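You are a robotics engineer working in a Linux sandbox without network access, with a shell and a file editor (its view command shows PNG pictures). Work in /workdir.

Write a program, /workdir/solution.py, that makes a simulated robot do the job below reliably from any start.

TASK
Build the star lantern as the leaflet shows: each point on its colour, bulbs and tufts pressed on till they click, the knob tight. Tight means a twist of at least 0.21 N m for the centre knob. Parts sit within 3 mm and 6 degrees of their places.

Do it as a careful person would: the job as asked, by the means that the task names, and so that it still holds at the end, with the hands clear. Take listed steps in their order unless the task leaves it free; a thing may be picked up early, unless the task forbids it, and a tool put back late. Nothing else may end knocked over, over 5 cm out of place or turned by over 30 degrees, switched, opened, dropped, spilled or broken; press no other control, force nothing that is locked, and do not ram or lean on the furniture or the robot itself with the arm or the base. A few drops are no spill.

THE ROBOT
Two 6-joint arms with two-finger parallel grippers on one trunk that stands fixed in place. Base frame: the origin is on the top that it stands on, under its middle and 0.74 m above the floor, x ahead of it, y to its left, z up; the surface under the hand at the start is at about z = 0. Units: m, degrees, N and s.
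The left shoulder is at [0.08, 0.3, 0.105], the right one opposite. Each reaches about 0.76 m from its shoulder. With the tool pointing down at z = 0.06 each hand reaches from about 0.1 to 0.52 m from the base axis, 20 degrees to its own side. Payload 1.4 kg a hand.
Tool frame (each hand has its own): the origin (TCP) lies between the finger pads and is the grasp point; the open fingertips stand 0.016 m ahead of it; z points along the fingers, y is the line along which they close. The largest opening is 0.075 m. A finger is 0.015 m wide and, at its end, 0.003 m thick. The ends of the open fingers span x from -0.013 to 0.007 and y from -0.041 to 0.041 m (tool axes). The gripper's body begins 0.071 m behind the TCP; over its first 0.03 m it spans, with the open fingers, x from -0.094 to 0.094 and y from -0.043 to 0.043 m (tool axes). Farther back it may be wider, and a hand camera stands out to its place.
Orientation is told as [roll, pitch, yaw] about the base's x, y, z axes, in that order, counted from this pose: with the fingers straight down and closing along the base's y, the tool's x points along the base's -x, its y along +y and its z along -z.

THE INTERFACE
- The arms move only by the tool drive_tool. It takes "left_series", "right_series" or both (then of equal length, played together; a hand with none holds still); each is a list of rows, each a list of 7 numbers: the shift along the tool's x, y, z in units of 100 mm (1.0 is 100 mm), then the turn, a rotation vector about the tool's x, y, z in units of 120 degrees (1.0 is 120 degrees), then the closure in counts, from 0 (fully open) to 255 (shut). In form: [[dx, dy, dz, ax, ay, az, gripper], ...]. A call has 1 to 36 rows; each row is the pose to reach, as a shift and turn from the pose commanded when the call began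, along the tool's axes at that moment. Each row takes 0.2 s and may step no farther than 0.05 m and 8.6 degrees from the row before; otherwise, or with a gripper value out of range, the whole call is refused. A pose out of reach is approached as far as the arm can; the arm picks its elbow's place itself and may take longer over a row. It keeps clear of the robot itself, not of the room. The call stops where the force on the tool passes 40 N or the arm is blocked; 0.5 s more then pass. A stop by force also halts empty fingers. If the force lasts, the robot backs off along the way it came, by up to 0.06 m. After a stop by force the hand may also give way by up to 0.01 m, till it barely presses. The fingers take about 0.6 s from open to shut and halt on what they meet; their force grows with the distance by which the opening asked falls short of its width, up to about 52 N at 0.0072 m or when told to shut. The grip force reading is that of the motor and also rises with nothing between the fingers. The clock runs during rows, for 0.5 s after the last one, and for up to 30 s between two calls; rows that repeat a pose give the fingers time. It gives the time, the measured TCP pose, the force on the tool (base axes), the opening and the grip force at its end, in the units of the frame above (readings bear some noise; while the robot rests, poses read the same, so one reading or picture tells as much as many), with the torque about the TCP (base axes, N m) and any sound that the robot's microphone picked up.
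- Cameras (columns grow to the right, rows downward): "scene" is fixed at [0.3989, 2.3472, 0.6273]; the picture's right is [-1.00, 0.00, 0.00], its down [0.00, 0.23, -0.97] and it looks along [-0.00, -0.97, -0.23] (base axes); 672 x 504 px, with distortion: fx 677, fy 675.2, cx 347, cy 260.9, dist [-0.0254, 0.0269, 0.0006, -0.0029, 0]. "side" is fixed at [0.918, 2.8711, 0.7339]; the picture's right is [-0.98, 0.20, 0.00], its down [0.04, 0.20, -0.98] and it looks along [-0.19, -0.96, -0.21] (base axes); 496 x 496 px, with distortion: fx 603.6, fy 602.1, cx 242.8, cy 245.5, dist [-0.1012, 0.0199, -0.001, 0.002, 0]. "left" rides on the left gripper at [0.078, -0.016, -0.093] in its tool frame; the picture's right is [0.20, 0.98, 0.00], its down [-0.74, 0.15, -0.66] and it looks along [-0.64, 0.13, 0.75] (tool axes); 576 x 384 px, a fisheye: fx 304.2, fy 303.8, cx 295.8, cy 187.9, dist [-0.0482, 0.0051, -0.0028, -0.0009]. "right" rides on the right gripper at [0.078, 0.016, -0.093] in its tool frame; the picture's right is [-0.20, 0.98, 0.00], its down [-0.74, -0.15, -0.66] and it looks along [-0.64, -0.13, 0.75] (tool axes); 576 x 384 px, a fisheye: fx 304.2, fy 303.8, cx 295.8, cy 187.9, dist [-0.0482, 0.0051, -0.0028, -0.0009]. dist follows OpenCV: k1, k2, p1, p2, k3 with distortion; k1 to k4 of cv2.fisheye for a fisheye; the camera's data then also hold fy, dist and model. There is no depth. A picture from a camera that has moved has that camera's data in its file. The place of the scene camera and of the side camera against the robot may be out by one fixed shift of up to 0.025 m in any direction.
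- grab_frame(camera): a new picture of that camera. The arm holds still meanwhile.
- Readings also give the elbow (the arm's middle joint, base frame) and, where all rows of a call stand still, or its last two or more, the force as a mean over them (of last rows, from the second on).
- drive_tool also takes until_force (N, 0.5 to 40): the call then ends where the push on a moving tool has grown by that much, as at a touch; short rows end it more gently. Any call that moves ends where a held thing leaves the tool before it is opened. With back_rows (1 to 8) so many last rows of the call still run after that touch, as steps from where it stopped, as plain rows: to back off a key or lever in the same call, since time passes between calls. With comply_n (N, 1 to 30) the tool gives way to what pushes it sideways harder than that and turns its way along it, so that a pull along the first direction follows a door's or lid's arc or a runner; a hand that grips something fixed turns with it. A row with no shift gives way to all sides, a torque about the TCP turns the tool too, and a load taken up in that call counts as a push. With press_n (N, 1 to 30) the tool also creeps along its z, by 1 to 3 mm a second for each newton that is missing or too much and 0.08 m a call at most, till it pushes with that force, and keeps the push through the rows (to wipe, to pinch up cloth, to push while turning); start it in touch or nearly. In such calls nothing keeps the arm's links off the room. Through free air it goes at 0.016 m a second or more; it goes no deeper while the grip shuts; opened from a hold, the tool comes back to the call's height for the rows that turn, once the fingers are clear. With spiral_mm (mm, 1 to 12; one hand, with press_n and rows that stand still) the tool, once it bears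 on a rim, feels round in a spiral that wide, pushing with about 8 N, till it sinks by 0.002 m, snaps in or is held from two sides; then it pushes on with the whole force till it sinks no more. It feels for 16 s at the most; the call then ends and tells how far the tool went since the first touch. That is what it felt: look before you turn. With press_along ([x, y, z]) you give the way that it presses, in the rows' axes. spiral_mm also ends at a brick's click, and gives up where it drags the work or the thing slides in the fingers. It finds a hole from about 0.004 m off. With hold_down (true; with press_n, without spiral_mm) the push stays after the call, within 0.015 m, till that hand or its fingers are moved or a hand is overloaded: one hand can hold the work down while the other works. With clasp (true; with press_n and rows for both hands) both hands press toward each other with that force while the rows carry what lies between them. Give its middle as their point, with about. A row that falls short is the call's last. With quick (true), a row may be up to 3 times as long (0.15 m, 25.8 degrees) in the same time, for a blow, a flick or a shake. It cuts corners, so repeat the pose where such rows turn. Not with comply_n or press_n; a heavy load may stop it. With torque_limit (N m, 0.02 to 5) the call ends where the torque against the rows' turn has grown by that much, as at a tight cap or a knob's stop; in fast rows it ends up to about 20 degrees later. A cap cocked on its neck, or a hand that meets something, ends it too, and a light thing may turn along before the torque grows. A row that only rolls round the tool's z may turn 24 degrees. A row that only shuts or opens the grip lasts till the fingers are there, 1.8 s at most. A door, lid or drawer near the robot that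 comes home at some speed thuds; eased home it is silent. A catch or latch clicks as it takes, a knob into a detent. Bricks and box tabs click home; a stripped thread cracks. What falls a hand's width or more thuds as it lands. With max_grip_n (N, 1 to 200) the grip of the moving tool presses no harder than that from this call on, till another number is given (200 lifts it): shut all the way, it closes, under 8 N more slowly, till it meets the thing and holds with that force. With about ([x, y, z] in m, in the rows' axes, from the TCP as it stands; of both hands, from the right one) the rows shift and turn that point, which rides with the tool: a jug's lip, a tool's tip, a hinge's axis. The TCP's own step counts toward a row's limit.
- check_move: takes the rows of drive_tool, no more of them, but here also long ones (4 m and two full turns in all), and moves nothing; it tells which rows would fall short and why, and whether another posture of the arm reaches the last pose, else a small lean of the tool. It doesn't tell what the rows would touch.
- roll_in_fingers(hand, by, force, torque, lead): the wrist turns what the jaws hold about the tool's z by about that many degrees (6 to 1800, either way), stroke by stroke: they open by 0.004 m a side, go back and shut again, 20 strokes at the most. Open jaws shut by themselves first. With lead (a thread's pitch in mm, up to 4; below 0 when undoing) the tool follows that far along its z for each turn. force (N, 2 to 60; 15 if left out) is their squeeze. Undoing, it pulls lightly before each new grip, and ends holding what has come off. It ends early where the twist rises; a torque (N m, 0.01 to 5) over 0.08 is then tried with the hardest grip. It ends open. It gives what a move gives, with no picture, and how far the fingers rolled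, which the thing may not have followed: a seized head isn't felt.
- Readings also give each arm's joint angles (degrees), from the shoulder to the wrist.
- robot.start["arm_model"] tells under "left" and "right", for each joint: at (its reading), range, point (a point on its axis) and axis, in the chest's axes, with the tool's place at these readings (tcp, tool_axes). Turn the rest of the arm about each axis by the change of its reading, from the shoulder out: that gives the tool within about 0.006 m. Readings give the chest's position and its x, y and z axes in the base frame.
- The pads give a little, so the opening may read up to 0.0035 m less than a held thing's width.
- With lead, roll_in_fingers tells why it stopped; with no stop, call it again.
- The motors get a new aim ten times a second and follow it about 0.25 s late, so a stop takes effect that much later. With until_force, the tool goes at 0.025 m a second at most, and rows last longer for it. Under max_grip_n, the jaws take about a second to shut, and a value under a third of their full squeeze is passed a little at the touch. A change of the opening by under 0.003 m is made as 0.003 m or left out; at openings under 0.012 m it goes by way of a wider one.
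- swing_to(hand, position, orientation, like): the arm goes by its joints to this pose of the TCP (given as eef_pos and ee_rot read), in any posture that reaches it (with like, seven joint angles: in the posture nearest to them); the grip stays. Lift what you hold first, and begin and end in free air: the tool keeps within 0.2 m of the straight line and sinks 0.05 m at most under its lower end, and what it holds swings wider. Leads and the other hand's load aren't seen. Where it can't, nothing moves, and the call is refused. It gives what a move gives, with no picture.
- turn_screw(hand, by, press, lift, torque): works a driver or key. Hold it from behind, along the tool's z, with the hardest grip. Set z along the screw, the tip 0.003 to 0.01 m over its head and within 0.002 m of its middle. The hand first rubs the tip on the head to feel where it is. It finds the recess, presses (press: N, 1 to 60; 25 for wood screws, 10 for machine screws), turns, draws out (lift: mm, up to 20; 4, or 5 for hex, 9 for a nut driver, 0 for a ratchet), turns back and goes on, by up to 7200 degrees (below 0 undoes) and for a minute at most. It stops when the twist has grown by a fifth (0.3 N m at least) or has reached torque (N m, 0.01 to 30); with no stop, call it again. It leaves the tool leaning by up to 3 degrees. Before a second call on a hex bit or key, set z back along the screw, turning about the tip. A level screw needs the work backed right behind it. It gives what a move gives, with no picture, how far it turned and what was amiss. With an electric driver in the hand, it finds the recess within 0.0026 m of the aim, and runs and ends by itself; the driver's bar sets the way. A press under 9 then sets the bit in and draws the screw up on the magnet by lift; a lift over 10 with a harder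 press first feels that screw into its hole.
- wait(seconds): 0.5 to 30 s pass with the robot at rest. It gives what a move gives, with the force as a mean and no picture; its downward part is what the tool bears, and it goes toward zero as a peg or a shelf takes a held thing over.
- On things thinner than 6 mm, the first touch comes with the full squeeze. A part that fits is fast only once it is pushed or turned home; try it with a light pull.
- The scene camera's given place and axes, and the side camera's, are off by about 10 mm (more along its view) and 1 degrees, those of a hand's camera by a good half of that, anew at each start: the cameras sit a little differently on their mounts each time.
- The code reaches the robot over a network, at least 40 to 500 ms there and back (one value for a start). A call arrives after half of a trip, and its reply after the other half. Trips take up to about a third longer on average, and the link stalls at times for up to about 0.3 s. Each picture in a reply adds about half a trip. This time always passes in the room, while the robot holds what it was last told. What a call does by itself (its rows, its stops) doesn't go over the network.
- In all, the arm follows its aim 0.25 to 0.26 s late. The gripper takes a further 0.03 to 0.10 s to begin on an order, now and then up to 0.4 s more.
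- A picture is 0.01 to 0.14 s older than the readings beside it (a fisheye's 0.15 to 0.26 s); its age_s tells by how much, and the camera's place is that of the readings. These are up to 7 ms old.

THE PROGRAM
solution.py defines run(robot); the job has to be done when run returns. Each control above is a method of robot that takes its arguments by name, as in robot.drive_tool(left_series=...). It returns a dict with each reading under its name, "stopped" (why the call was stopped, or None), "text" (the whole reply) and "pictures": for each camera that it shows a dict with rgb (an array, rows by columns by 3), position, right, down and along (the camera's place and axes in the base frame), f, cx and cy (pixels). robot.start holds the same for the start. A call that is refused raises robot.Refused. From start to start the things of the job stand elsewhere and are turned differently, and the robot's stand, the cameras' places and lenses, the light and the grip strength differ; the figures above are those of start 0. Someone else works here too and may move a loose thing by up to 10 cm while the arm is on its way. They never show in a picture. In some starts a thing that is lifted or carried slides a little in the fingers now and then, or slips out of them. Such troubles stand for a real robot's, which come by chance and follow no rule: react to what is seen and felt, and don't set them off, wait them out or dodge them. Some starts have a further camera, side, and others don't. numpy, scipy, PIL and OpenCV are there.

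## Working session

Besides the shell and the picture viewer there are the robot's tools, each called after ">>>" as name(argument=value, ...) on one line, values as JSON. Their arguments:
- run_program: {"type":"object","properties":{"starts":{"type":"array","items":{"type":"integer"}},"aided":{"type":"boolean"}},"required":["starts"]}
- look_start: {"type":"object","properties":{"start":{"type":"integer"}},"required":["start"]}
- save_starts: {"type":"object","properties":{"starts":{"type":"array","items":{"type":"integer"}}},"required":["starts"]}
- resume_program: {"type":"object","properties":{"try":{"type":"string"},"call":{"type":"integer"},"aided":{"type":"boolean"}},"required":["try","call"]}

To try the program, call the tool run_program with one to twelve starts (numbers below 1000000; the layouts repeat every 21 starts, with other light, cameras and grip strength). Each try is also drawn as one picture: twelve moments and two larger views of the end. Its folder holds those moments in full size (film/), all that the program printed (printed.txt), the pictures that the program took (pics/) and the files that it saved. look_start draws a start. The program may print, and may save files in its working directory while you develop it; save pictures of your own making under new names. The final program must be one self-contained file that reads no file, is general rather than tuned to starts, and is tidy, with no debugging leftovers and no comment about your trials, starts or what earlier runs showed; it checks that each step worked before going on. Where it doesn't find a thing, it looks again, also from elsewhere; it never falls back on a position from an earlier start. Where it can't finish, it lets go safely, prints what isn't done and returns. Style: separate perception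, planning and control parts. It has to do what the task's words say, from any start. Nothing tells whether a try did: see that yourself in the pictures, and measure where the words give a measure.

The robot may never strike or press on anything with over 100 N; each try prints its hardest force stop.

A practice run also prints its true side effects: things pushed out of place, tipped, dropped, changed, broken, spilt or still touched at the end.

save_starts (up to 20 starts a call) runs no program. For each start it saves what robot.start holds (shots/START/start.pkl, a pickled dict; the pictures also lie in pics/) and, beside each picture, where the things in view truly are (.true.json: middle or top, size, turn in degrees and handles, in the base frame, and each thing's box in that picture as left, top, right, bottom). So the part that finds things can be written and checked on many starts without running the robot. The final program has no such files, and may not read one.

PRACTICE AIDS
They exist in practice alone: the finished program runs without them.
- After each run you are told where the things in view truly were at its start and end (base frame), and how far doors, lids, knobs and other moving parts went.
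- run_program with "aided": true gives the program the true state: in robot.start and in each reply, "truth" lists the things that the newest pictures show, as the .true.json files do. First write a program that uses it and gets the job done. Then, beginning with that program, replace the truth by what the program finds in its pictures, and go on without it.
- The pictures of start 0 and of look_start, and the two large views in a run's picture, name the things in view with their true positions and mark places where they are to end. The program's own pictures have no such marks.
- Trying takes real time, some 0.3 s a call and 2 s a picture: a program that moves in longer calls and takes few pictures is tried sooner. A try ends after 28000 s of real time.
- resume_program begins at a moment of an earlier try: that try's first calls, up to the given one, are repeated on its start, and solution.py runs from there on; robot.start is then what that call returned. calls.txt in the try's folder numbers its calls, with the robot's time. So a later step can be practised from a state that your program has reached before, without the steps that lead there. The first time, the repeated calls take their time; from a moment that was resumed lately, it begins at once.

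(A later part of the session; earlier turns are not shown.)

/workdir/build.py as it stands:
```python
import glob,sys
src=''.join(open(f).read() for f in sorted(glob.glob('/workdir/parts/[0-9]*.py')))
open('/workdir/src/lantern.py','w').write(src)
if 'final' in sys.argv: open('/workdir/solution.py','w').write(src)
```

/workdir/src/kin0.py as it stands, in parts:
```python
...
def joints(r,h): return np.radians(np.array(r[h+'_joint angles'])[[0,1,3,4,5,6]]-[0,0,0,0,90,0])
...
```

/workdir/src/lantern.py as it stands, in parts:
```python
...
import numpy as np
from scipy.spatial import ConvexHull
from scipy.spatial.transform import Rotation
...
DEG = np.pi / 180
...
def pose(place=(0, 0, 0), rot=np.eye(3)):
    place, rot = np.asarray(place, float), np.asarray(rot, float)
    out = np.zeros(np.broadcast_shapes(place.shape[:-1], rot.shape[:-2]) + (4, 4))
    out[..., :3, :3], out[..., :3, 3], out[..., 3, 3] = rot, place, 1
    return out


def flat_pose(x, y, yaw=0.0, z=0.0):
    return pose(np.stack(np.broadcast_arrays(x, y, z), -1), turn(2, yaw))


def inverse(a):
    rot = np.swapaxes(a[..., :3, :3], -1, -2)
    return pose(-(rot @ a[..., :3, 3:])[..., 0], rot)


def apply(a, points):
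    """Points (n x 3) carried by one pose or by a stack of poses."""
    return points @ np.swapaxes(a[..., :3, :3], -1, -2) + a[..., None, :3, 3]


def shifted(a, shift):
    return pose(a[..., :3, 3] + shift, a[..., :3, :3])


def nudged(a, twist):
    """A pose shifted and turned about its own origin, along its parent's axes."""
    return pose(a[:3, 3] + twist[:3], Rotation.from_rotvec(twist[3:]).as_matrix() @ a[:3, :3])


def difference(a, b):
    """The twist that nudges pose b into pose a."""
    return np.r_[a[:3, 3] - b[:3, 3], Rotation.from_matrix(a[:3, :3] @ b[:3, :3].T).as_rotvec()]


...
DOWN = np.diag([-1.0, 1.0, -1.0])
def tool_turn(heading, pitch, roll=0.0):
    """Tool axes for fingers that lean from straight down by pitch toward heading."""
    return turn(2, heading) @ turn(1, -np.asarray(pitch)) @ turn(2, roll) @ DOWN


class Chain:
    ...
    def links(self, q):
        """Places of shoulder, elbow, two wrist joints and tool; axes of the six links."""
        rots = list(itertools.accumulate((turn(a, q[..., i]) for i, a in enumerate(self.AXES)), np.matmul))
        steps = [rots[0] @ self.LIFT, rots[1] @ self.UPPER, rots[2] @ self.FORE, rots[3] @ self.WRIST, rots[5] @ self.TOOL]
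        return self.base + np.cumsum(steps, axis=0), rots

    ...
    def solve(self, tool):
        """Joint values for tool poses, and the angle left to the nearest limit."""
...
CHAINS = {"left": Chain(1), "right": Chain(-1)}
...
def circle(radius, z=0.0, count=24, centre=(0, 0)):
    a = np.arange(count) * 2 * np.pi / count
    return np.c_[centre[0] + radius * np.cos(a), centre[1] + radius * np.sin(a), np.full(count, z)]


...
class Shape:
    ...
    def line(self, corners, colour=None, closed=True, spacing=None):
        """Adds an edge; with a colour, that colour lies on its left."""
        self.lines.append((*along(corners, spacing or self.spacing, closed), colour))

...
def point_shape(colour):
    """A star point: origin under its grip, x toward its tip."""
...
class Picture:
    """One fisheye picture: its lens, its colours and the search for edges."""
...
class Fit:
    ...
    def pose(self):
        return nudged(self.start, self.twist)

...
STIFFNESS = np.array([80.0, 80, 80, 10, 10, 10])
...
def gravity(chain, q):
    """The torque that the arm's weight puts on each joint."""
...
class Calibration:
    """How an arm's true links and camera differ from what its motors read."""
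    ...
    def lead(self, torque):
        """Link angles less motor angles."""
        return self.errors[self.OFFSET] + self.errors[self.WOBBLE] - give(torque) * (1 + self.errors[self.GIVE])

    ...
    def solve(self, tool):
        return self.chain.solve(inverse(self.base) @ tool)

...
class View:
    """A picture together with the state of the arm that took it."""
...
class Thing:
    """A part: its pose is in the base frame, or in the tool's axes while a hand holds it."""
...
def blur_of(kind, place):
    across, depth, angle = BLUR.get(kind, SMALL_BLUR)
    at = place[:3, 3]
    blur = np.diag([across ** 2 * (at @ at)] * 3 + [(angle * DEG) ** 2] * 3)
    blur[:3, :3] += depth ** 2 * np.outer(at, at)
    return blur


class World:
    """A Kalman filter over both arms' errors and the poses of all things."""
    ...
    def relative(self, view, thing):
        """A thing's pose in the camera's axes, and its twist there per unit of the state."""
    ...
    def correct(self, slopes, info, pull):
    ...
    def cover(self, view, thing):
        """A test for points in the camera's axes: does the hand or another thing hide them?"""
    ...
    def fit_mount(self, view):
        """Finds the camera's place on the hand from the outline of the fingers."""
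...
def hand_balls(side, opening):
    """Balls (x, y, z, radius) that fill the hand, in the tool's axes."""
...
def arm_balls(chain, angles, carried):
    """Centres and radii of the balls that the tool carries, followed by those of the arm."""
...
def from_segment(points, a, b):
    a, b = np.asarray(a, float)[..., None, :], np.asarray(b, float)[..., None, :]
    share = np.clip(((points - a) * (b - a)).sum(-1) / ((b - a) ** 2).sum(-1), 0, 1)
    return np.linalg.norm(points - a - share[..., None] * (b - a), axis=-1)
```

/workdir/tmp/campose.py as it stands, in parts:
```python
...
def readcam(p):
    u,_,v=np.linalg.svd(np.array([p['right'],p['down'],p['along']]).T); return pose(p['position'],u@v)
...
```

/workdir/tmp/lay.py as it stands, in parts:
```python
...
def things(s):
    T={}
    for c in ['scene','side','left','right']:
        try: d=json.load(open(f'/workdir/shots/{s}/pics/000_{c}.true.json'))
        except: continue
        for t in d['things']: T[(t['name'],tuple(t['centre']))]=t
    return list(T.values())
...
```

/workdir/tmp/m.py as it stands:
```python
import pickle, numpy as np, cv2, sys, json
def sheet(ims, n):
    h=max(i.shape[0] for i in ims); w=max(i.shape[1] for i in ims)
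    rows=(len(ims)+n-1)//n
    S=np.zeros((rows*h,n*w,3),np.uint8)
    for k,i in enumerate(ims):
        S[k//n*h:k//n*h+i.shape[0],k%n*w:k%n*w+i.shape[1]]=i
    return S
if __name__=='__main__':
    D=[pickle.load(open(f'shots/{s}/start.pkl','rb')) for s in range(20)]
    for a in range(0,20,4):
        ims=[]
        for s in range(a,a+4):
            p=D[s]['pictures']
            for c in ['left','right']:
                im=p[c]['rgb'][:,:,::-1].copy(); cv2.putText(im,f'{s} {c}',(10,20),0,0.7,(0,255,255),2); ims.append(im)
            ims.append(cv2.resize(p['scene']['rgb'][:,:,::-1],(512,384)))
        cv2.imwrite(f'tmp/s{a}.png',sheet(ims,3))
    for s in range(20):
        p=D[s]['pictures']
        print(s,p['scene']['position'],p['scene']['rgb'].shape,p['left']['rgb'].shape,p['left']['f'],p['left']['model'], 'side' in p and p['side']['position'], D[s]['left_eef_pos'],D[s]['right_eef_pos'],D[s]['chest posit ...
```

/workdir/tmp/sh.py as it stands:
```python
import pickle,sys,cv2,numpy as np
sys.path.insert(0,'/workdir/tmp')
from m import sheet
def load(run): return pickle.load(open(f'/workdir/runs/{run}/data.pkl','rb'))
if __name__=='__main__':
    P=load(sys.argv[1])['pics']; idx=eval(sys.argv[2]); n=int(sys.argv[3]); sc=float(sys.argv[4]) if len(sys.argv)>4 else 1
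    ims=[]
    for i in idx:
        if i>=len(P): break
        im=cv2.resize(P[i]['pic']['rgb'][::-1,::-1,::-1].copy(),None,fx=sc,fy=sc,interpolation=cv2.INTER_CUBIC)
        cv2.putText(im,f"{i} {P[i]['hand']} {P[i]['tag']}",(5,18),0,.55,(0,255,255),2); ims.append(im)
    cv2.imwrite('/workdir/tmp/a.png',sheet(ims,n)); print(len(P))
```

```bash
cd /workdir && cat >> parts/50_room.py <<'E'


class Room:
    """The room that one arm has among the things, the other arm and the robot's body."""

    ENOUGH, ROUTE_MARGIN = 0.035, 0.022

    def __init__(self, world, hand, opening, other, load=None, ignore=()):
        self.arm, self.other = world.arms[hand], other
        self.carried = hand_balls(self.arm.chain.side, opening)
        if load is not None:
            self.carried = np.vstack([self.carried, load])
        self.obstacles = [(t.shape, t.pose) for t in world.things if t.pose is not None and not t.holder and t not in ignore]

    def body_gap(self, angles):
        """The distance from the robot's own body, by a rough model of it."""
        chain = self.arm.chain
        centres, radii = arm_balls(chain, angles, self.carried)
        places = chain.links(angles)[0]
        own = np.minimum(from_segment(centres, chain.base * [1, 1, 0], chain.base) - 0.045,
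                         from_segment(centres, places[0], places[1]) - 0.042)
        own[..., -4:] = 1
        mast = np.minimum(from_segment(centres, (-0.007, 0, 0), (-0.007, 0, 0.055)) - 0.05,
                          from_segment(centres, (0, 0, 0.05), (-0.18, 0, 0.6)) - 0.028)
        return (np.minimum(own, mast) - radii).min(-1)

    def gap(self, angles):
        """The distance from the table, the things and the other arm, up to ENOUGH."""
        centres, radii = arm_balls(self.arm.chain, angles, self.carried)
        points, radii = apply(self.arm.base, centres.reshape(-1, 3)), np.tile(radii, len(centres))
        gaps = np.minimum(points[:, 2] - radii, self.ENOUGH)
        for shape, place in self.obstacles:
            near = np.flatnonzero(np.linalg.norm(points - place[:3, 3], axis=1) < shape.extent + radii + self.ENOUGH)
            local = apply(inverse(place), points[near])
            low = local[:, 2] < shape.height + radii[near] + self.ENOUGH
            near, local = near[low], local[low]
            for faces in shape.faces if len(near) else ():
                gaps[near] = np.minimum(gaps[near], (local @ faces[:, :3].T + faces[:, 3]).max(1) - radii[near])
        for centre, radius in zip(*self.other):
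            gaps = np.minimum(gaps, np.linalg.norm(points - centre, axis=1) - radii - radius - 0.02)
        return gaps.reshape(len(centres), -1).min(1)

    def clearance(self, angles):
        return np.minimum(self.gap(angles), self.body_gap(angles))

    def route(self, start, goal, rng):
        """Joint waypoints of a short free way from start to goal, or None."""
        ends = np.array([start, goal])
        slack = self.clearance(ends) - 0.002

        def free(a, b):
            steps = np.linspace(a, b, int(np.abs(a - b).max() / (2 * DEG)) + 2)
            relief = slack + 0.06 * np.abs(steps[:, None] - ends).max(2)
            return np.all(self.clearance(steps) > np.minimum(relief.min(1), self.ROUTE_MARGIN))

        if free(start, goal):
            return ends
        chain = self.arm.chain
        for spread in (0.25, 0.5, 0.8):
            nodes = start + (goal - start) * rng.uniform(-0.2, 1.2, (400, 1)).clip(0, 1)
            nodes += rng.normal(0, spread, (400, 6)) * rng.uniform(0.3, 1, (400, 1)) * [0.6, 1, 1, 1, 1, 1]
            nodes = np.clip(nodes, np.maximum(chain.low + 4 * DEG, [-9, -9, 22 * DEG, -9, -1.2, -9]),
                            np.minimum(chain.high - 4 * DEG, [9, 9, 9, 9, 1.2, 9]))
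            nodes = np.vstack([ends, nodes[self.clearance(nodes) > self.ROUTE_MARGIN + 0.005][:120]])
            lengths = np.linalg.norm((nodes[:, None] - nodes) * [2, 2, 1.5, 1, 0.7, 0.5], axis=2) + 0.2
            proven = set()
            for _ in range(120):
                before = dijkstra(lengths, indices=1, return_predecessors=True)[1]
                way = [0]
                while way[-1] != 1 and before[way[-1]] >= 0:
                    way.append(before[way[-1]])
                if way[-1] != 1:
                    break
                for a, b in sorted(set(itertools.pairwise(way)) - proven):
                    if not free(nodes[a], nodes[b]):
                        lengths[a, b] = lengths[b, a] = 0
                        break
                    proven.add((a, b))
                else:
                    return nodes[way]
        return None
E
sed -i 's/^from scipy.spatial import ConvexHull/from scipy.sparse.csgraph import dijkstra\nfrom scipy.spatial import ConvexHull/' parts/10_geometry.py
cat > parts/60_control.py <<'E'


# =============================================================================
# Control
# =============================================================================

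FRICTION = np.array([0.45, 0.22, 0.62, 0.68, 0.75, 0.75]) * DEG
FRICTION_PER_LOAD = np.array([0, 0.127, 0.093, 0.28, 0.28, 0]) * DEG
OPENINGS, CLOSURES = (0, 0.008, 0.016, 0.028, 0.04, 0.057, 0.075), (255, 230, 200, 160, 120, 60, 0)
ROW_SHIFT, ROW_TURN, MOST_ROWS = 0.046, 8 * DEG, 36


class Trouble(Exception):
    """A step did not go as planned."""


class Arm:
    """Drives one arm by its joints, with the friction and the give of each allowed for."""

    def __init__(self, robot, hand, world):
        self.robot, self.hand, self.world = robot, hand, world
        self.calibration, self.chain = world.arms[hand], CHAINS[hand]
        self.read(robot.start)
        self.command, self.closure = self.motors, 0
        self.trim = np.zeros((3, 6))

    def read(self, reply):
        self.reply = reply
        rot = Rotation.from_euler("xyz", reply[f"{self.hand}_ee_rot"], degrees=True).as_matrix() @ DOWN
        self.motors = self.chain.solve(pose(reply[f"{self.hand}_eef_pos"], rot))[0]
        self.opening = reply[f"{self.hand}_opening"]
        self.world.follow(self.hand, self.motors)

    @property
    def torque(self):
        return STIFFNESS * (self.command - self.motors) - gravity(self.chain, self.motors)

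    @property
    def angles(self):
        return self.motors + self.calibration.lead(self.torque)

    @property
    def tool(self):
        return self.calibration.tool(self.angles)

    def view(self):
        reply = self.robot.grab_frame(camera=self.hand)
        self.read(reply)
        return View(self.hand, Picture(reply["pictures"][self.hand]), self.motors, self.torque, self.opening)

    def rows(self, start, commands):
        """The rows of one call that lead from the command start through these commands."""
        moves = inverse(self.chain.tool(start)) @ self.chain.tool(np.array(commands))
        turns = Rotation.from_matrix(moves[:, :3, :3]).as_rotvec() / (120 * DEG)
        return {f"{self.hand}_series": np.c_[moves[:, :3, 3] * 10, turns, np.full(len(moves), self.closure)].tolist()}

    def steps_between(self, a, b, speed=1.0):
        """How many rows it takes from one set of joint values to another."""
        tools = self.chain.tool(np.linspace(a, b, 9))
        steps = np.array([difference(p, q) for p, q in itertools.pairwise(tools)]).reshape(-1, 2, 3)
        return int((8 * np.linalg.norm(steps, axis=2) / (ROW_SHIFT, ROW_TURN)).max() / speed) + 1

    def drive(self, commands, **options):
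        """Plays joint commands, a row each; returns why the robot stopped early, or None."""
        commands = np.clip(commands, self.chain.low + DEG / 2, self.chain.high - DEG / 2)
        commands = np.vstack([np.linspace(a, b, self.steps_between(a, b) + 1)[1:]
                              for a, b in itertools.pairwise([self.command, *commands])])
        self.heard = ""
        for part in np.array_split(commands, (len(commands) - 1) // MOST_ROWS + 1):
            reply = self.robot.drive_tool(**self.rows(self.command, part), **options)
            self.command = part[-1]
            self.read(reply)
            self.heard += reply["text"]
            if reply["stopped"]:
                self.regain()
                return reply["stopped"]
        return None

    def regain(self):
        """Makes the robot's commanded pose the one where the arm stands."""
        self.command = self.motors
        self.read(self.robot.swing_to(hand=self.hand, position=list(self.reply[f"{self.hand}_eef_pos"]),
                                      orientation=list(self.reply[f"{self.hand}_ee_rot"])))

    def friction(self, sense, weight):
        return sense * (FRICTION + FRICTION_PER_LOAD * np.abs(weight)) + self.trim[sense, np.arange(6)]

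    def command_for(self, angles, sense, load=0.0):
        """The command that brings the links to angles, each moving in its sense, against a load on the joints."""
        weight = gravity(self.chain, angles)
        lag = self.friction(sense, weight) + load / STIFFNESS
        return angles - self.calibration.lead(STIFFNESS * lag - weight) + lag

    def follow(self, path, least=0.02 * DEG, hold=2):
        """Carries the links through path, a row for each of its points."""
        at, commands = self.angles, []
        for angles in path:
            sense = np.where(np.abs(angles - at) > least, np.sign(angles - at), 0).astype(int)
            at = np.where(sense, angles, at)
            commands.append(self.command_for(at, sense))
        stopped = self.drive(commands + commands[-1:] * hold)
        self.sense = sense
        return stopped

    def learn_friction(self):
        miss = self.command - self.motors - self.friction(self.sense, gravity(self.chain, self.motors))
        self.trim[self.sense, np.arange(6)] += miss * (self.sense != 0)
        self.trim = np.clip(self.trim, -0.6 * DEG, 0.6 * DEG)

    def travel(self, waypoints, speed=0.8):
        path = np.vstack([np.linspace(a, b, self.steps_between(a, b, speed) + 1)[1:] for a, b in itertools.pairwise(waypoints)])
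        return self.follow(path)
E
python build.py; cat > src/devkit.py <<'E'
import sys,os,pickle,time; sys.path[:0]=['/workdir/tmp','/workdir/src']
from lantern import *
import lay
np.set_printoptions(precision=2,suppress=True,linewidth=170)
KIND={'star frame':'frame','lantern bulb':'bulb','tinsel tuft':'tuft','centre knob':'knob','centre rosette':'rosette'}
def start_no(): return int(os.getcwd().split('start')[-1].split('_')[0])
def tpose(t):
    a=np.radians(t['yaw']); c=np.array(t['centre']); n=t['name']
    if n=='star frame': return flat_pose(c[0],c[1],a+np.pi/2)@pose([-.0065,0,0])
    P=flat_pose(c[0],c[1],a,max(t['foot_top_z'][0],0))
    return P@pose([-.0191,0,0]) if 'point' in n else P
def true_things(s):
    out=[]
    for t in lay.things(s%21):
        n=t['name']
        if 'point' in n: c=n.split()[0]; th=Thing('point',point_shape(c),c)
        elif n in KIND: th=Thing(KIND[n],globals()[KIND[n]+'_shape']())
        else: continue
        th.true=tpose(t); out.append(th)
    return out
E
cat > solution.py <<'E'
import sys; sys.path[:0]=['/workdir/src']
from devkit import *
def run(robot):
    s=start_no(); rng=np.random.default_rng(s); W=World([]); A={h:Arm(robot,h,W) for h in CHAINS}; a=A['left']; ch=a.chain
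    print(robot.start['text'][-300:])
    LOG=[]
    def rec(tag,tgt): LOG.append(dict(tag=tag,cmd=a.command,motors=a.motors,angles=a.angles,target=tgt,force=a.reply.get('left_mean force'),sense=getattr(a,'sense',None)))
    for base in [pose([.3,.42,.15],tool_turn(.3,.2)),pose([.5,.4,.17],tool_turn(.1,.5))]:
      a.travel([a.angles,ch.solve(base)[0]])
      print(a.reply['pictures'].keys())
      for k in range(14):
        T=shifted(base,rng.normal(0,[.002,.012][k%2],3)); q=ch.solve(T)[0]
        errs=[]
        for it in range(4):
            if it==0: a.travel([a.angles,q],.3)
            else: a.follow([q],least=.04*DEG,hold=3)
            rec(it,q); a.learn_friction(); errs.append(np.linalg.norm(ch.tool(a.angles)[:3,3]-T[:3,3])*1000)
            if k<4: print('   ',it,np.degrees(a.angles-q),np.degrees(a.command-a.motors))
        print(k,np.array(errs))
      m=a.motors; a.read(robot.wait(seconds=3)); print('creep',np.degrees(a.motors-m))
    print(np.degrees(a.trim))
    pickle.dump(LOG,open('log.pkl','wb'))
E
```

```text
(no output)
```

>>> run_program(starts=[0])

```text
start 0: the program ran to its end; ended at 182 s after 116 calls; force stops 0; side effects: none; picture: runs/008_start0/film.png
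truly, at the start (base frame, m): star frame middle [0.471, 0.162, 0.039], turned -129.0 degrees; red star point middle [0.639, 0.358, 0.032], turned 45.0 degrees; yellow star point middle [0.35, -0.033, 0.032], turned -42.0 degrees; green star point middle [0.718, 0.282, 0.032], turned 49.0 degrees; blue star point middle [0.531, 0.47, 0.032], turned 47.0 degrees; white star point middle [0.303, -0.145, 0.032], turned -48.0 degrees; centre rosette middle [0.194, -0.241, 0.009], turned -152.0 degrees; lantern bulb middle [0.236, 0.254, 0.022], turned -132.0 degrees; lantern bulb middle [0.208, 0.222, 0.022], turned -132.0 degrees; lantern bulb middle [0.18, 0.191, 0.022], turned -132.0 degrees; lantern bulb middle [0.152, 0.16, 0.022], turned -132.0 degrees; lantern bulb middle [0.125, 0.128, 0.022], turned -132.0 degrees; tinsel tuft middle [0.264, 0.083, 0.014], turned -130.0 degrees; tinsel tuft middle [0.208, 0.046, 0.014], turned -111.0 degrees; tinsel tuft middle [0.239, -0.028, 0.014], turned -138.0 degrees; tinsel tuft middle [0.182, -0.13, 0.014], turned -134.0 degrees
truly, at the end (base frame, m): star frame middle [0.471, 0.162, 0.039], turned -129.0 degrees; red star point middle [0.639, 0.358, 0.032], turned 45.0 degrees; yellow star point middle [0.35, -0.033, 0.032], turned -42.0 degrees; green star point middle [0.718, 0.282, 0.032], turned 49.0 degrees; blue star point middle [0.531, 0.47, 0.032], turned 47.0 degrees; white star point middle [0.303, -0.145, 0.032], turned -48.0 degrees; centre rosette middle [0.194, -0.241, 0.009], turned -152.0 degrees; lantern bulb middle [0.236, 0.254, 0.022], turned -132.0 degrees; lantern bulb middle [0.208, 0.222, 0.022], turned -132.0 degrees; lantern bulb middle [0.18, 0.191, 0.022], turned -132.0 degrees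; lantern bulb middle [0.152, 0.16, 0.022], turned -132.0 degrees; lantern bulb middle [0.125, 0.128, 0.022], turned -132.0 degrees; tinsel tuft middle [0.264, 0.083, 0.014], turned -130.0 degrees; tinsel tuft middle [0.208, 0.046, 0.014], turned -111.0 degrees; tinsel tuft middle [0.239, -0.028, 0.014], turned -138.0 degrees; tinsel tuft middle [0.182, -0.13, 0.014], turned -134.0 degrees
 -0.74]
2 [1.43 3.59 2.2  0.9 ]
    0 [-0.02 -0.29 -0.18  0.04  0.23 -0.12] [-0.41 -0.75  0.97  0.73 -0.91 -0.63]
    1 [-0.08 -0.14  0.02  0.08  0.02 -0.1 ] [ 0.03  0.46  0.95 -0.76 -0.93  0.7 ]
    2 [ 0.   -0.18  0.09  0.01  0.07  0.34] [ 0.24  0.63 -0.06 -0.75 -0.04  0.4 ]
    3 [-0.12 -0.11  0.07 -0.   -0.29  0.19] [ 0.07  0.75 -1.16  0.02 -0.68 -0.8 ]
3 [2.17 0.87 0.57 0.56]
4 [2.3  1.16 1.35 1.41]
5 [1.54 0.82 1.79 1.44]
6 [1.41 1.52 0.49 0.3 ]
7 [1.84 0.85 0.91 1.59]
8 [2.06 0.82 0.71 1.41]
9 [2.03 1.42 0.86 1.18]
10 [0.78 1.7  1.59 1.45]
11 [2.1  1.11 0.83 0.53]
12 [1.09 1.42 0.08 1.18]
13 [1.28 1.35 0.94 2.23]
creep [ 0.04 -0.06  0.08 -0.02  0.01  0.04]
dict_keys([])
    0 [ 0.14 -0.08  0.06  0.04  0.   -0.55] [ 0.39  1.21 -1.17  0.7   0.72  0.82]
    1 [ 0.07  0.04 -0.06 -0.11  0.1   0.04] [-0.37  1.18 -1.11 -0.6  -0.08  0.78]
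    2 [ 0.1   0.04  0.36 -0.11  0.11  0.1 ] [-0.44 -0.01  0.38  0.8  -0.73 -0.06]
    3 [ 0.05  0.01 -0.64  0.42  0.06  0.1 ] [-0.48 -1.26 -0.49  0.4  -0.78 -0.72]
0 [0.87 0.79 2.33 2.98]
    0 [ 0.14 -0.41  1.41 -1.24 -0.26  0.07] [ 0.29  1.57 -1.86  1.59  0.96  0.72]
    1 [-0.07  0.21 -0.15  0.39  0.25 -0.24] [-0.43  1.38 -1.57  1.14  0.73 -0.5 ]
    2 [-0.14  0.02  0.24  0.13  0.13 -0.1 ] [ 0.39 -1.29  0.28 -0.71 -0.89  0.82]
    3 [-0.11  0.29 -1.1   0.46 -0.15  0.24] [ 0.47 -0.26 -0.51 -1.14 -0.76  0.6 ]
1 [3.66 2.13 2.52 3.53]
    0 [-0.06  0.16 -0.2  -0.27  0.1   0.28] [-0.38 -1.46  0.72 -0.86 -0.85 -0.75]
    1 [ 0.02  0.17 -0.22  0.57 -0.04 -0.06] [ 0.46 -1.63  0.93  0.58 -0.81 -0.7 ]
    2 [-0.01  0.18 -0.23  0.67 -0.15 -0.13] [ 0.02 -1.82  1.15 -1.49  0.86  0.72]
    3 [ 0.15  0.03 -0.11 -0.27  0.29  0.14] [-0.09 -1.86  1.26 -1.21  0.6   0.59]
2 [1.99 1.72 2.07 1.72]
    0 [ 0.31 -0.63  0.44 -0.1   0.13 -0.04] [ 0.23 -1.2   0.84  0.68 -0.92  0.62]
    1 [ 0.05  0.6   0.31  0.17 -0.2   0.13] [-0.42  0.75 -0.82  0.51 -0.74 -0.15]
    2 [ 0.02  0.43  0.45 -0.17  0.19  0.06] [-0.43 -1.63 -1.26 -1.03  0.43 -0.75]
    3 [-0.18 -0.43 -0.41  0.   -0.06 -0.13] [ 0.11 -1.22 -0.86  0.51 -0.68 -0.64]
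3 [3.47 6.43 5.45 5.59]
4 [2.09 2.13 2.56 1.98]
5 [2.52 1.61 1.8  1.59]
6 [3.86 1.7  1.52 1.19]
7 [1.23 1.04 0.86 1.4 ]
8 [1.14 0.84 1.15 0.28]
9 [1.63 1.09 1.85 1.18]
10 [1.4  0.54 0.26 1.6 ]
11 [3.82 2.88 1.83 1.54]
12 [2.34 1.34 1.4  1.7 ]
13 [3.   1.33 0.43 2.35]
creep [ 0.05 -0.02  0.02 -0.09  0.04  0.04]
[[ 0.    0.    0.    0.    0.    0.  ]
 [ 0.03 -0.27 -0.09 -0.39  0.09 -0.05]
 [ 0.12 -0.34  0.56 -0.03  0.24  0.13]]
```

```bash
cd /workdir && cat > solution.py <<'E'
import sys; sys.path[:0]=['/workdir/src']
from devkit import *
def run(robot):
    s=start_no(); rng=np.random.default_rng(s); T=true_things(s); W=World(T); A={h:Arm(robot,h,W) for h in CHAINS}; a=A['left']; ch=a.chain
    for t in T: W.put(t,t.true,[.001,.001,0,0,0,.01])
    fr=T[0]; LOG=[]
    def look(tag):
        v=a.view(); 
        if tag=='first': W.fit_mount(v)
        f,S=W.fit(v,fr)
        if tag!='x' and f.match>.5: W.correct(S,f.info,f.pull)
        if tag=='x':
            p,_=W.relative(v,fr); f=Fit(v.picture,fr.shape,f.pose,np.diag([1e-6]*3+[1e-4]*3),W.cover(v,fr),blur_of('frame',p))
            q=a.calibration.solve(fr.pose@inverse(f.pose)@inverse(a.calibration.mount))[0]
            LOG.append(dict(cmd=a.command,motors=a.motors,angles=a.angles,q=q,match=f.match,force=a.reply['left_wrist_force'],torque=a.reply['left_wrist_torque']))
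    look('first')
    c=fr.pose[:3,3]
    for hd,p,d in [(-.6,.3,.26),(0,.5,.25),(-.3,.2,.2),(-.3,.35,.2)]:
        R=tool_turn(hd,p); q,m=ch.solve(pose(c-R@[-np.sin(.4),0,np.cos(.4)]*d-R@[.078,0,-.093]+[0,0,.05],R)); print(m,ch.tool(q)[:3,3])
        if m>0 and ch.tool(q)[2,3]>.1: a.travel([a.angles,q]); look('cal'); q0=q
    amp=np.radians([1,2.2,2.2,1.8,1.6,1.6])
    for u in np.r_[np.arange(0,1,.125),np.arange(1,-1,-.125),np.arange(-1,1.01,.25),rng.uniform(-1,1,0)]:
        a.drive([q0+amp*u]*2); look('x')
    for k in range(30):
        a.drive([q0+amp*rng.uniform(-1,1,6)]*(2 if k<15 else 6)); look('x')
    pickle.dump((q0,LOG),open('log.pkl','wb'))
E
cat > tmp/plot.py <<'E'
import cv2,numpy as np
def plot(series,w=420,h=330,title='',line=True):
    im=np.full((h,w,3),255,np.uint8); X=np.concatenate([s[0] for s in series]); Y=np.concatenate([s[1] for s in series]); x0,x1,y0,y1=X.min(),X.max(),Y.min(),Y.max()
    P=lambda x,y:(int(35+(x-x0)/(x1-x0+1e-12)*(w-45)),int(h-20-(y-y0)/(y1-y0+1e-12)*(h-40)))
    for lo,hi,ax in((x0,x1,0),(y0,y1,1)):
        st=10**np.floor(np.log10((hi-lo)/2+1e-12)); st*=2 if (hi-lo)/st>10 else 1; st/=2 if (hi-lo)/st<4 else 1
        for t in np.arange(np.ceil(lo/st)*st,hi,st):
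            a,b=(P(t,y0),P(t,y1)) if ax==0 else (P(x0,t),P(x1,t)); cv2.line(im,a,b,(225,225,225)); cv2.putText(im,f'{t:.3g}'if abs(t)>1e-9 else '0',(a[0]-8,h-5) if ax==0 else (0,a[1]+3),0,.35,(0,0,0))
    for (x,y),c in zip(series,[(255,0,0),(0,0,255),(0,150,0),(0,150,200),(200,0,200),(100,100,100)]*3):
        for i in range(len(x)):
            cv2.circle(im,P(x[i],y[i]),2,c,-1)
            if i and line: cv2.line(im,P(x[i-1],y[i-1]),P(x[i],y[i]),c,1,cv2.LINE_AA)
    cv2.putText(im,title,(40,13),0,.45,(0,0,0)); return im
E
```

```text
(no output)
```

>>> run_program(starts=[0])

```text
start 0: the program crashed; ended at 0 s after 1 calls; force stops 0; side effects: none; picture: runs/009_start0/film.png
truly, at the start (base frame, m): star frame middle [0.471, 0.162, 0.039], turned -129.0 degrees; red star point middle [0.639, 0.358, 0.032], turned 45.0 degrees; yellow star point middle [0.35, -0.033, 0.032], turned -42.0 degrees; green star point middle [0.718, 0.282, 0.032], turned 49.0 degrees; blue star point middle [0.531, 0.47, 0.032], turned 47.0 degrees; white star point middle [0.303, -0.145, 0.032], turned -48.0 degrees; centre rosette middle [0.194, -0.241, 0.009], turned -152.0 degrees; lantern bulb middle [0.236, 0.254, 0.022], turned -132.0 degrees; lantern bulb middle [0.208, 0.222, 0.022], turned -132.0 degrees; lantern bulb middle [0.18, 0.191, 0.022], turned -132.0 degrees; lantern bulb middle [0.152, 0.16, 0.022], turned -132.0 degrees; lantern bulb middle [0.125, 0.128, 0.022], turned -132.0 degrees; tinsel tuft middle [0.264, 0.083, 0.014], turned -130.0 degrees; tinsel tuft middle [0.208, 0.046, 0.014], turned -111.0 degrees; tinsel tuft middle [0.239, -0.028, 0.014], turned -138.0 degrees; tinsel tuft middle [0.182, -0.13, 0.014],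 turned -134.0 degrees
truly, at the end (base frame, m): star frame middle [0.471, 0.162, 0.039], turned -129.0 degrees; red star point middle [0.639, 0.358, 0.032], turned 45.0 degrees; yellow star point middle [0.35, -0.033, 0.032], turned -42.0 degrees; green star point middle [0.718, 0.282, 0.032], turned 49.0 degrees; blue star point middle [0.531, 0.47, 0.032], turned 47.0 degrees; white star point middle [0.303, -0.145, 0.032], turned -48.0 degrees; centre rosette middle [0.194, -0.241, 0.009], turned -152.0 degrees; lantern bulb middle [0.236, 0.254, 0.022], turned -132.0 degrees; lantern bulb middle [0.208, 0.222, 0.022], turned -132.0 degrees; lantern bulb middle [0.18, 0.191, 0.022], turned -132.0 degrees; lantern bulb middle [0.152, 0.16, 0.022], turned -132.0 degrees; lantern bulb middle [0.125, 0.128, 0.022], turned -132.0 degrees; tinsel tuft middle [0.264, 0.083, 0.014], turned -130.0 degrees; tinsel tuft middle [0.208, 0.046, 0.014], turned -111.0 degrees; tinsel tuft middle [0.239, -0.028, 0.014], turned -138.0 degrees; tinsel tuft middle [0.182, -0.13, 0.014], turned -134.0 degrees
Traceback (most recent call last):
  File "solution.py", line 16, in run
    look('first')
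    ~~~~^^^^^^^^^
  File "solution.py", line 8, in look
    v=a.view();
  File "/workdir/src/lantern.py", line 962, in view
    self.read(reply)
    ~~~~~~~~~^^^^^^^
  File "/workdir/src/lantern.py", line 943, in read
    rot = Rotation.from_euler("xyz", reply[f"{self.hand}_ee_rot"], degrees=True).as_matrix() @ DOWN
                                     ~~~~~^^^^^^^^^^^^^^^^^^^^^^^
KeyError: 'left_ee_rot'
```

```bash
cd /workdir/tmp; cat ../runs/009_start0/printed.txt | tail; cat > hy.py <<'E'
import pickle,sys; from plot import *; from m import sheet
q0,L=pickle.load(open('/workdir/runs/009_start0/log.pkl','rb')); g=lambda k:np.degrees(np.array([l[k] for l in L])-q0)
C,M,A,Q=g('cmd'),g('motors'),g('angles'),g('q'); n=33; Q-=Q.mean(0)-M.mean(0); A-=A.mean(0)-M.mean(0); ims=[]
for j in range(6): ims.append(plot([(C[:n,j],M[:n,j]),(C[:n,j],Q[:n,j]),(C[:n,j],A[:n,j])],title=f'j{j+1} vs cmd: blue read, red seen, green model'))
for j in range(6): ims.append(plot([((C-M)[:n,j],(Q-M)[:n,j]),((C-M)[n:,j],(Q-M)[n:,j]),((C-M)[:,j],(A-M)[:,j])],title=f'j{j+1} seen-read vs lag',line=False))
cv2.imwrite('a.png',sheet(ims,3)); print(min(l['match'] for l in L))
E
python hy.py
```

```text
    ~~~~^^^^^^^^^
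  File "solution.py", line 8, in look
    v=a.view();
  File "/workdir/src/lantern.py", line 962, in view
    self.read(reply)
    ~~~~~~~~~^^^^^^^
  File "/workdir/src/lantern.py", line 943, in read
    rot = Rotation.from_euler("xyz", reply[f"{self.hand}_ee_rot"], degrees=True).as_matrix() @ DOWN
                                     ~~~~~^^^^^^^^^^^^^^^^^^^^^^^
KeyError: 'left_ee_rot'Traceback (most recent call last):
  File "/workdir/tmp/hy.py", line 2, in <module>
    q0,L=pickle.load(open('/workdir/runs/009_start0/log.pkl','rb')); g=lambda k:np.degrees(np.array([l[k] for l in L])-q0)
                     ~~~~^^^^^^^^^^^^^^^^^^^^^^^^^^^^^^^^^^^^^^^^^
FileNotFoundError: [Errno 2] No such file or directory: '/workdir/runs/009_start0/log.pkl'
```

View /workdir/tmp/a.png

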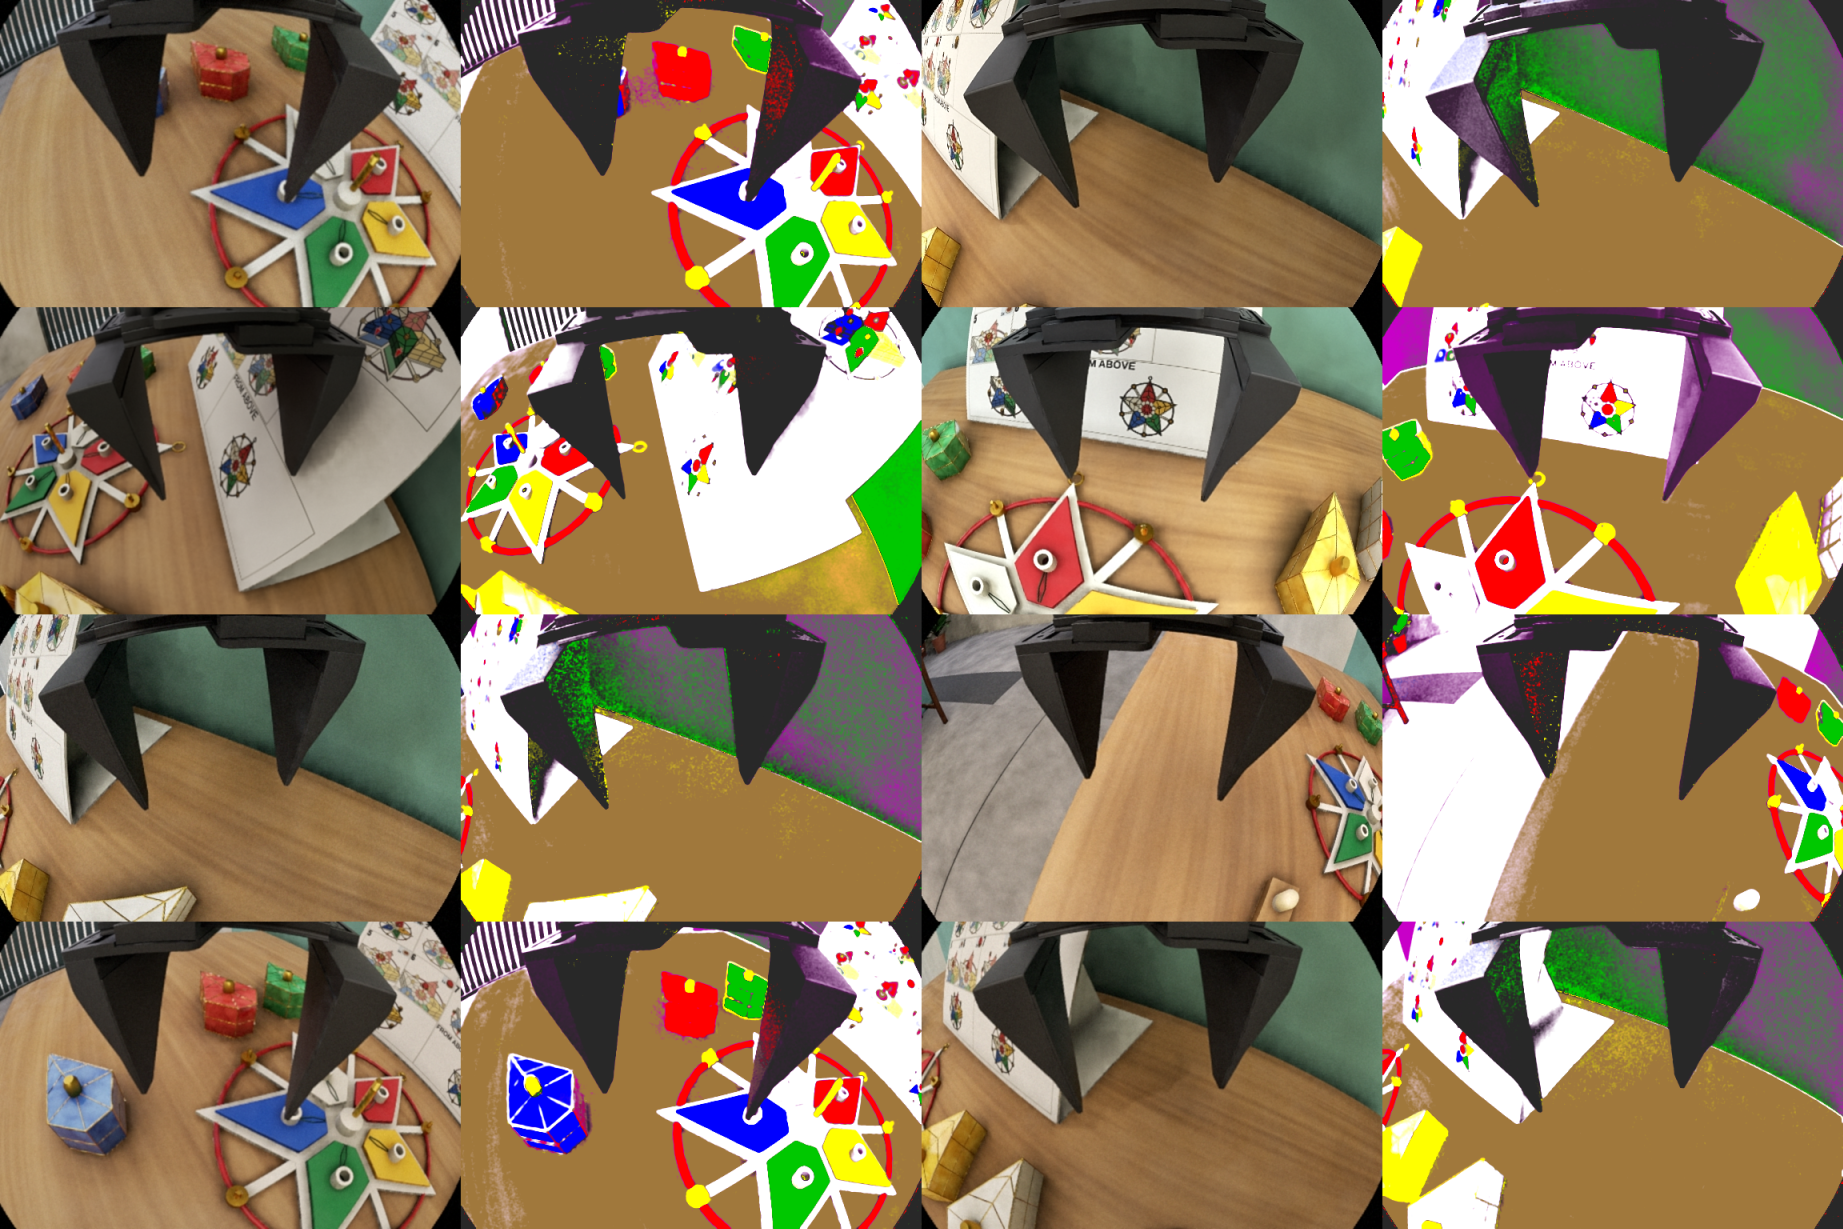

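```bash
cd /workdir/tmp; python - <<'E'
import sys; sys.path[:0]=['/workdir/src']
from off import *
np.set_printoptions(precision=5)
for h in CHAINS:
    X=[]
    for s in range(23):
        r=pickle.load(open(f'/workdir/shots/{s}/start.pkl','rb')); T=pose(r[h+'_eef_pos'],Rotation.from_euler('xyz',r[h+'_ee_rot'],degrees=True).as_matrix()@DOWN)
        X.append(difference(inverse(T)@readcam(r['pictures'][h]),Calibration(CHAINS[h]).nominal))
    print(np.mean(X,0)*([1000]*3+[57.3]*3),np.std(X,0)*([1000]*3+[57.3]*3)); N=nudged(Calibration(CHAINS[h]).nominal,np.mean(X,0)); print(N[:3].T, Rotation.from_matrix(N[:3,:3]).as_euler('zyz',degrees=True))
E
```

```text
[-0.4589   0.08174 -0.99575 -0.01471  0.00716 -0.01754] [0.71122 0.70554 0.25313 0.0654  0.05168 0.05055]
[[ 0.20318  0.97914 -0.0002 ]
 [-0.73849  0.15311 -0.65665]
 [-0.64292  0.13357  0.75419]
 [ 0.07754 -0.01592 -0.094  ]] [-89.98277  41.04501 168.26378]
[-0.62149  0.08011 -0.50288 -0.0045   0.00008 -0.01472] [0.44697 0.33936 0.38994 0.06568 0.05703 0.04803]
[[-0.20263  0.97925 -0.00016]
 [-0.73849 -0.15292 -0.65669]
 [-0.64309 -0.13295  0.75416]
 [ 0.07738  0.01608 -0.0935 ]] [ -89.9864    41.04804 -168.31929]
```

```bash
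cd /workdir/tmp; python - <<'E'
import sys; sys.path[:0]=['/workdir/src']
from off import *
np.set_printoptions(precision=3)
for run in ['006_start8','006_start2','006_start1','005_start0']:
  for h in CHAINS:
    X=[]
    for e in load(run)['pics'][2:]:
        if e['hand']!=h: continue
        r=e['r']; T=pose(r[h+'_eef_pos'],Rotation.from_euler('xyz',r[h+'_ee_rot'],degrees=True).as_matrix()@DOWN)
        X.append(difference(inverse(T)@readcam(e['pic']),Calibration(CHAINS[h]).nominal))
    print(run,h,len(X),np.median(X,0)*([1000]*3+[57.3]*3),np.std(X,0)*([1000]*3+[57.3]*3))
E
cat ../runs/006_start8/pics/004_left.json
```

```text
006_start8 left 57 [-0.071  0.61  -1.318 -0.059  0.007  0.023] [0.407 0.606 0.182 0.046 0.057 0.04 ]
006_start8 right 31 [-0.876  0.222 -0.414  0.003 -0.079 -0.009] [0.187 0.269 0.205 0.044 0.05  0.052]
006_start2 left 57 [-1.488  0.721 -0.923 -0.037  0.027  0.005] [0.685 0.492 0.413 0.057 0.056 0.04 ]
006_start2 right 31 [-0.868 -0.238 -0.471 -0.021 -0.016  0.02 ] [0.211 0.231 0.183 0.042 0.036 0.03 ]
006_start1 left 31 [-1.447 -0.036 -0.589 -0.062  0.04   0.006] [0.305 0.53  0.301 0.055 0.049 0.04 ]
006_start1 right 1 [-0.548 -0.222 -0.282 -0.034 -0.049  0.005] [0. 0. 0. 0. 0. 0.]
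005_start0 left 24 [ 0.491  0.208 -0.498 -0.07   0.051 -0.051] [0.371 0.389 0.374 0.047 0.085 0.034]
005_start0 right 21 [-0.643  0.198 -0.492 -0.009 -0.022 -0.073] [0.225 0.232 0.489 0.051 0.095 0.076]
{"position": [0.126, 0.2832, 0.2452], "right": [-0.2031, 0.9791, -0.0123], "down": [0.7279, 0.1593, 0.6668], "along": [0.6549, 0.1265, -0.7451], "f": 304.2, "cx": 295.8, "cy": 187.9, "fy": 303.8, "dist": [-0.0482, 0.0051, -0.0028, -0.0009], "model": "fisheye", "age_s": 0.201}
```

```bash
cd /workdir/tmp; python - <<'E'
import sys; sys.path[:0]=['/workdir/src']
from off import *
from plot import *
np.set_printoptions(precision=2); ims=[]
for run in ['006_start8','006_start2','006_start1']:
  for h in ['left']:
    X=[];Y=[];Z=[]; ch=CHAINS[h]
    for e in load(run)['pics'][2:]:
        if e['hand']!=h: continue
        r=e['r']; T=pose(r[h+'_eef_pos'],Rotation.from_euler('xyz',r[h+'_ee_rot'],degrees=True).as_matrix()@DOWN); j=np.array(r[h+'_joint angles'])[[0,1,3,4,5,6]]-[0,0,0,0,90,0]
        F=ch.tool(np.radians(j)*ch.sense); C=readcam(e['pic'])@inverse(Calibration(ch).nominal)
        X.append(difference(T,F)); Y.append(difference(C,F)); Z.append(difference(C,T))
    k=np.array([1000]*3+[57.3]*3); X,Y,Z=np.array(X)*k,np.array(Y)*k,np.array(Z)*k
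    print(run,'eef-fk',X.mean(0),X.std(0),'cam-fk',Y.mean(0),Y.std(0),'cam-eef',Z.mean(0),Z.std(0))
    ims+=[plot([(np.arange(len(Z)),D[:,i]) for i in range(3)],title=t) for D,t in((X,'eef-fk'),(Y,'cam-fk'),(Z,'cam-eef'))]
cv2.imwrite('a.png',sheet(ims,3))
E
```

```text
006_start8 eef-fk [ 0.03  0.03  0.03 -0.   -0.01  0.01] [0.17 0.2  0.21 0.04 0.05 0.05] cam-fk [-0.36  0.86  1.28  0.08 -0.03  0.01] [0.24 0.27 0.26 0.03 0.04 0.05] cam-eef [-0.39  0.84  1.25  0.08 -0.02  0.  ] [0.23 0.22 0.2  0.03 0.03 0.05]
006_start2 eef-fk [-0.03  0.    0.02 -0.01 -0.   -0.  ] [0.23 0.23 0.23 0.04 0.05 0.06] cam-fk [0.94 0.82 1.29 0.04 0.03 0.01] [0.33 0.3  0.32 0.04 0.07 0.05] cam-eef [0.97 0.82 1.27 0.05 0.03 0.01] [0.27 0.27 0.26 0.04 0.05 0.06]
006_start1 eef-fk [ 0.04  0.03  0.08 -0.01 -0.01  0.01] [0.24 0.19 0.27 0.05 0.06 0.05] cam-fk [ 0.82 -0.74  1.14  0.06 -0.04  0.03] [0.32 0.21 0.29 0.05 0.05 0.06] cam-eef [ 0.78 -0.77  1.05  0.08 -0.02  0.02] [0.25 0.17 0.2  0.04 0.03 0.05]
```

View /workdir/tmp/a.png

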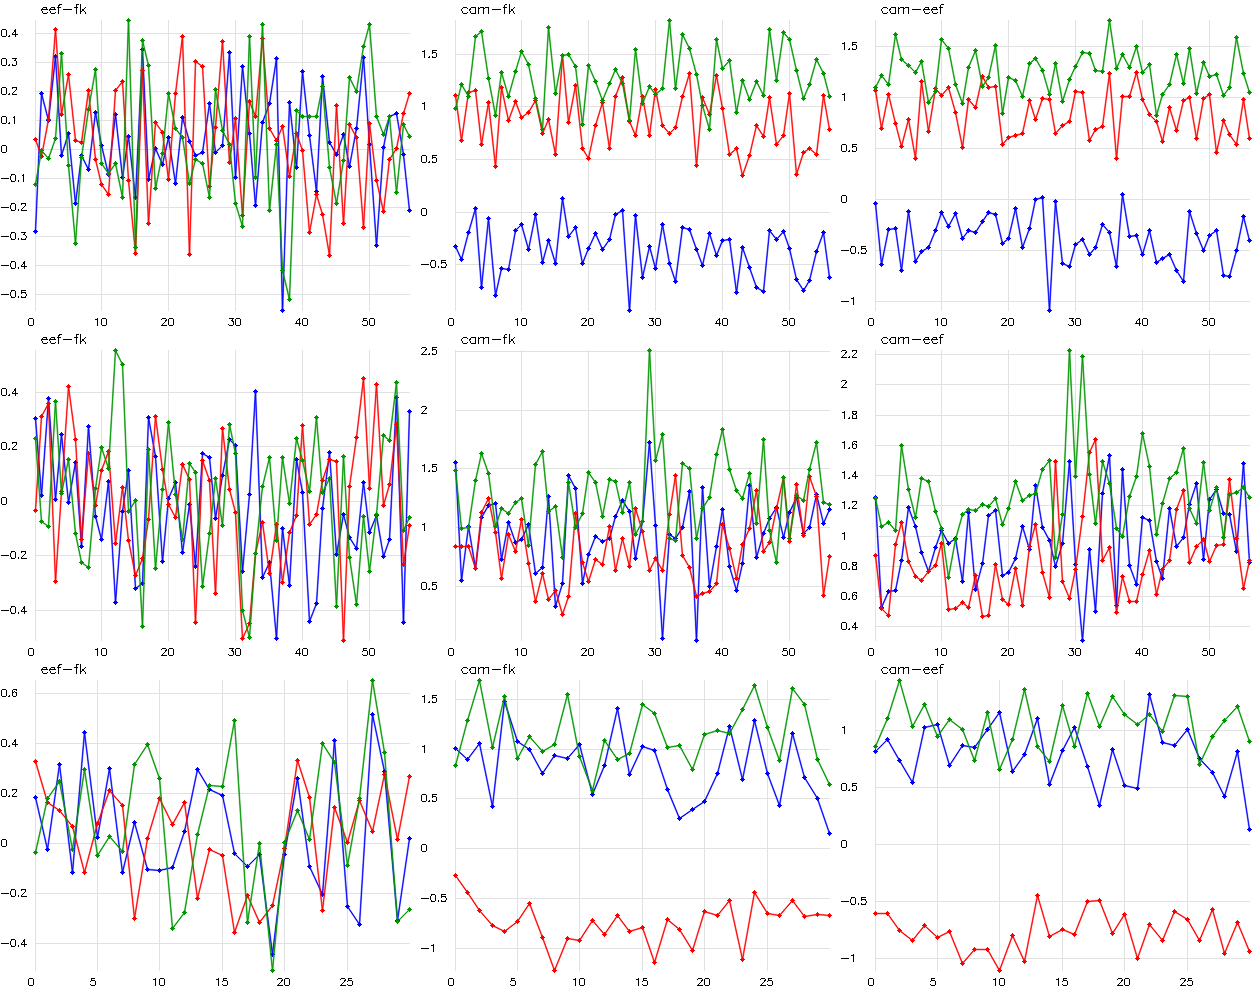

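```bash
cd /workdir; python - <<'E'
p='parts/60_control.py'; s=open(p).read()
s=s.replace('''        reply = self.robot.grab_frame(camera=self.hand)
        self.read(reply)
        return View(self.hand, Picture(reply["pictures"][self.hand]), self.motors''','''        picture = Picture(self.robot.grab_frame(camera=self.hand)["pictures"][self.hand])
        return View(self.hand, picture, self.motors''')
open(p,'w').write(s)
E
python build.py; sed -i 's/009_start0/010_start0/' tmp/hy.py
```

```text
(no output)
```

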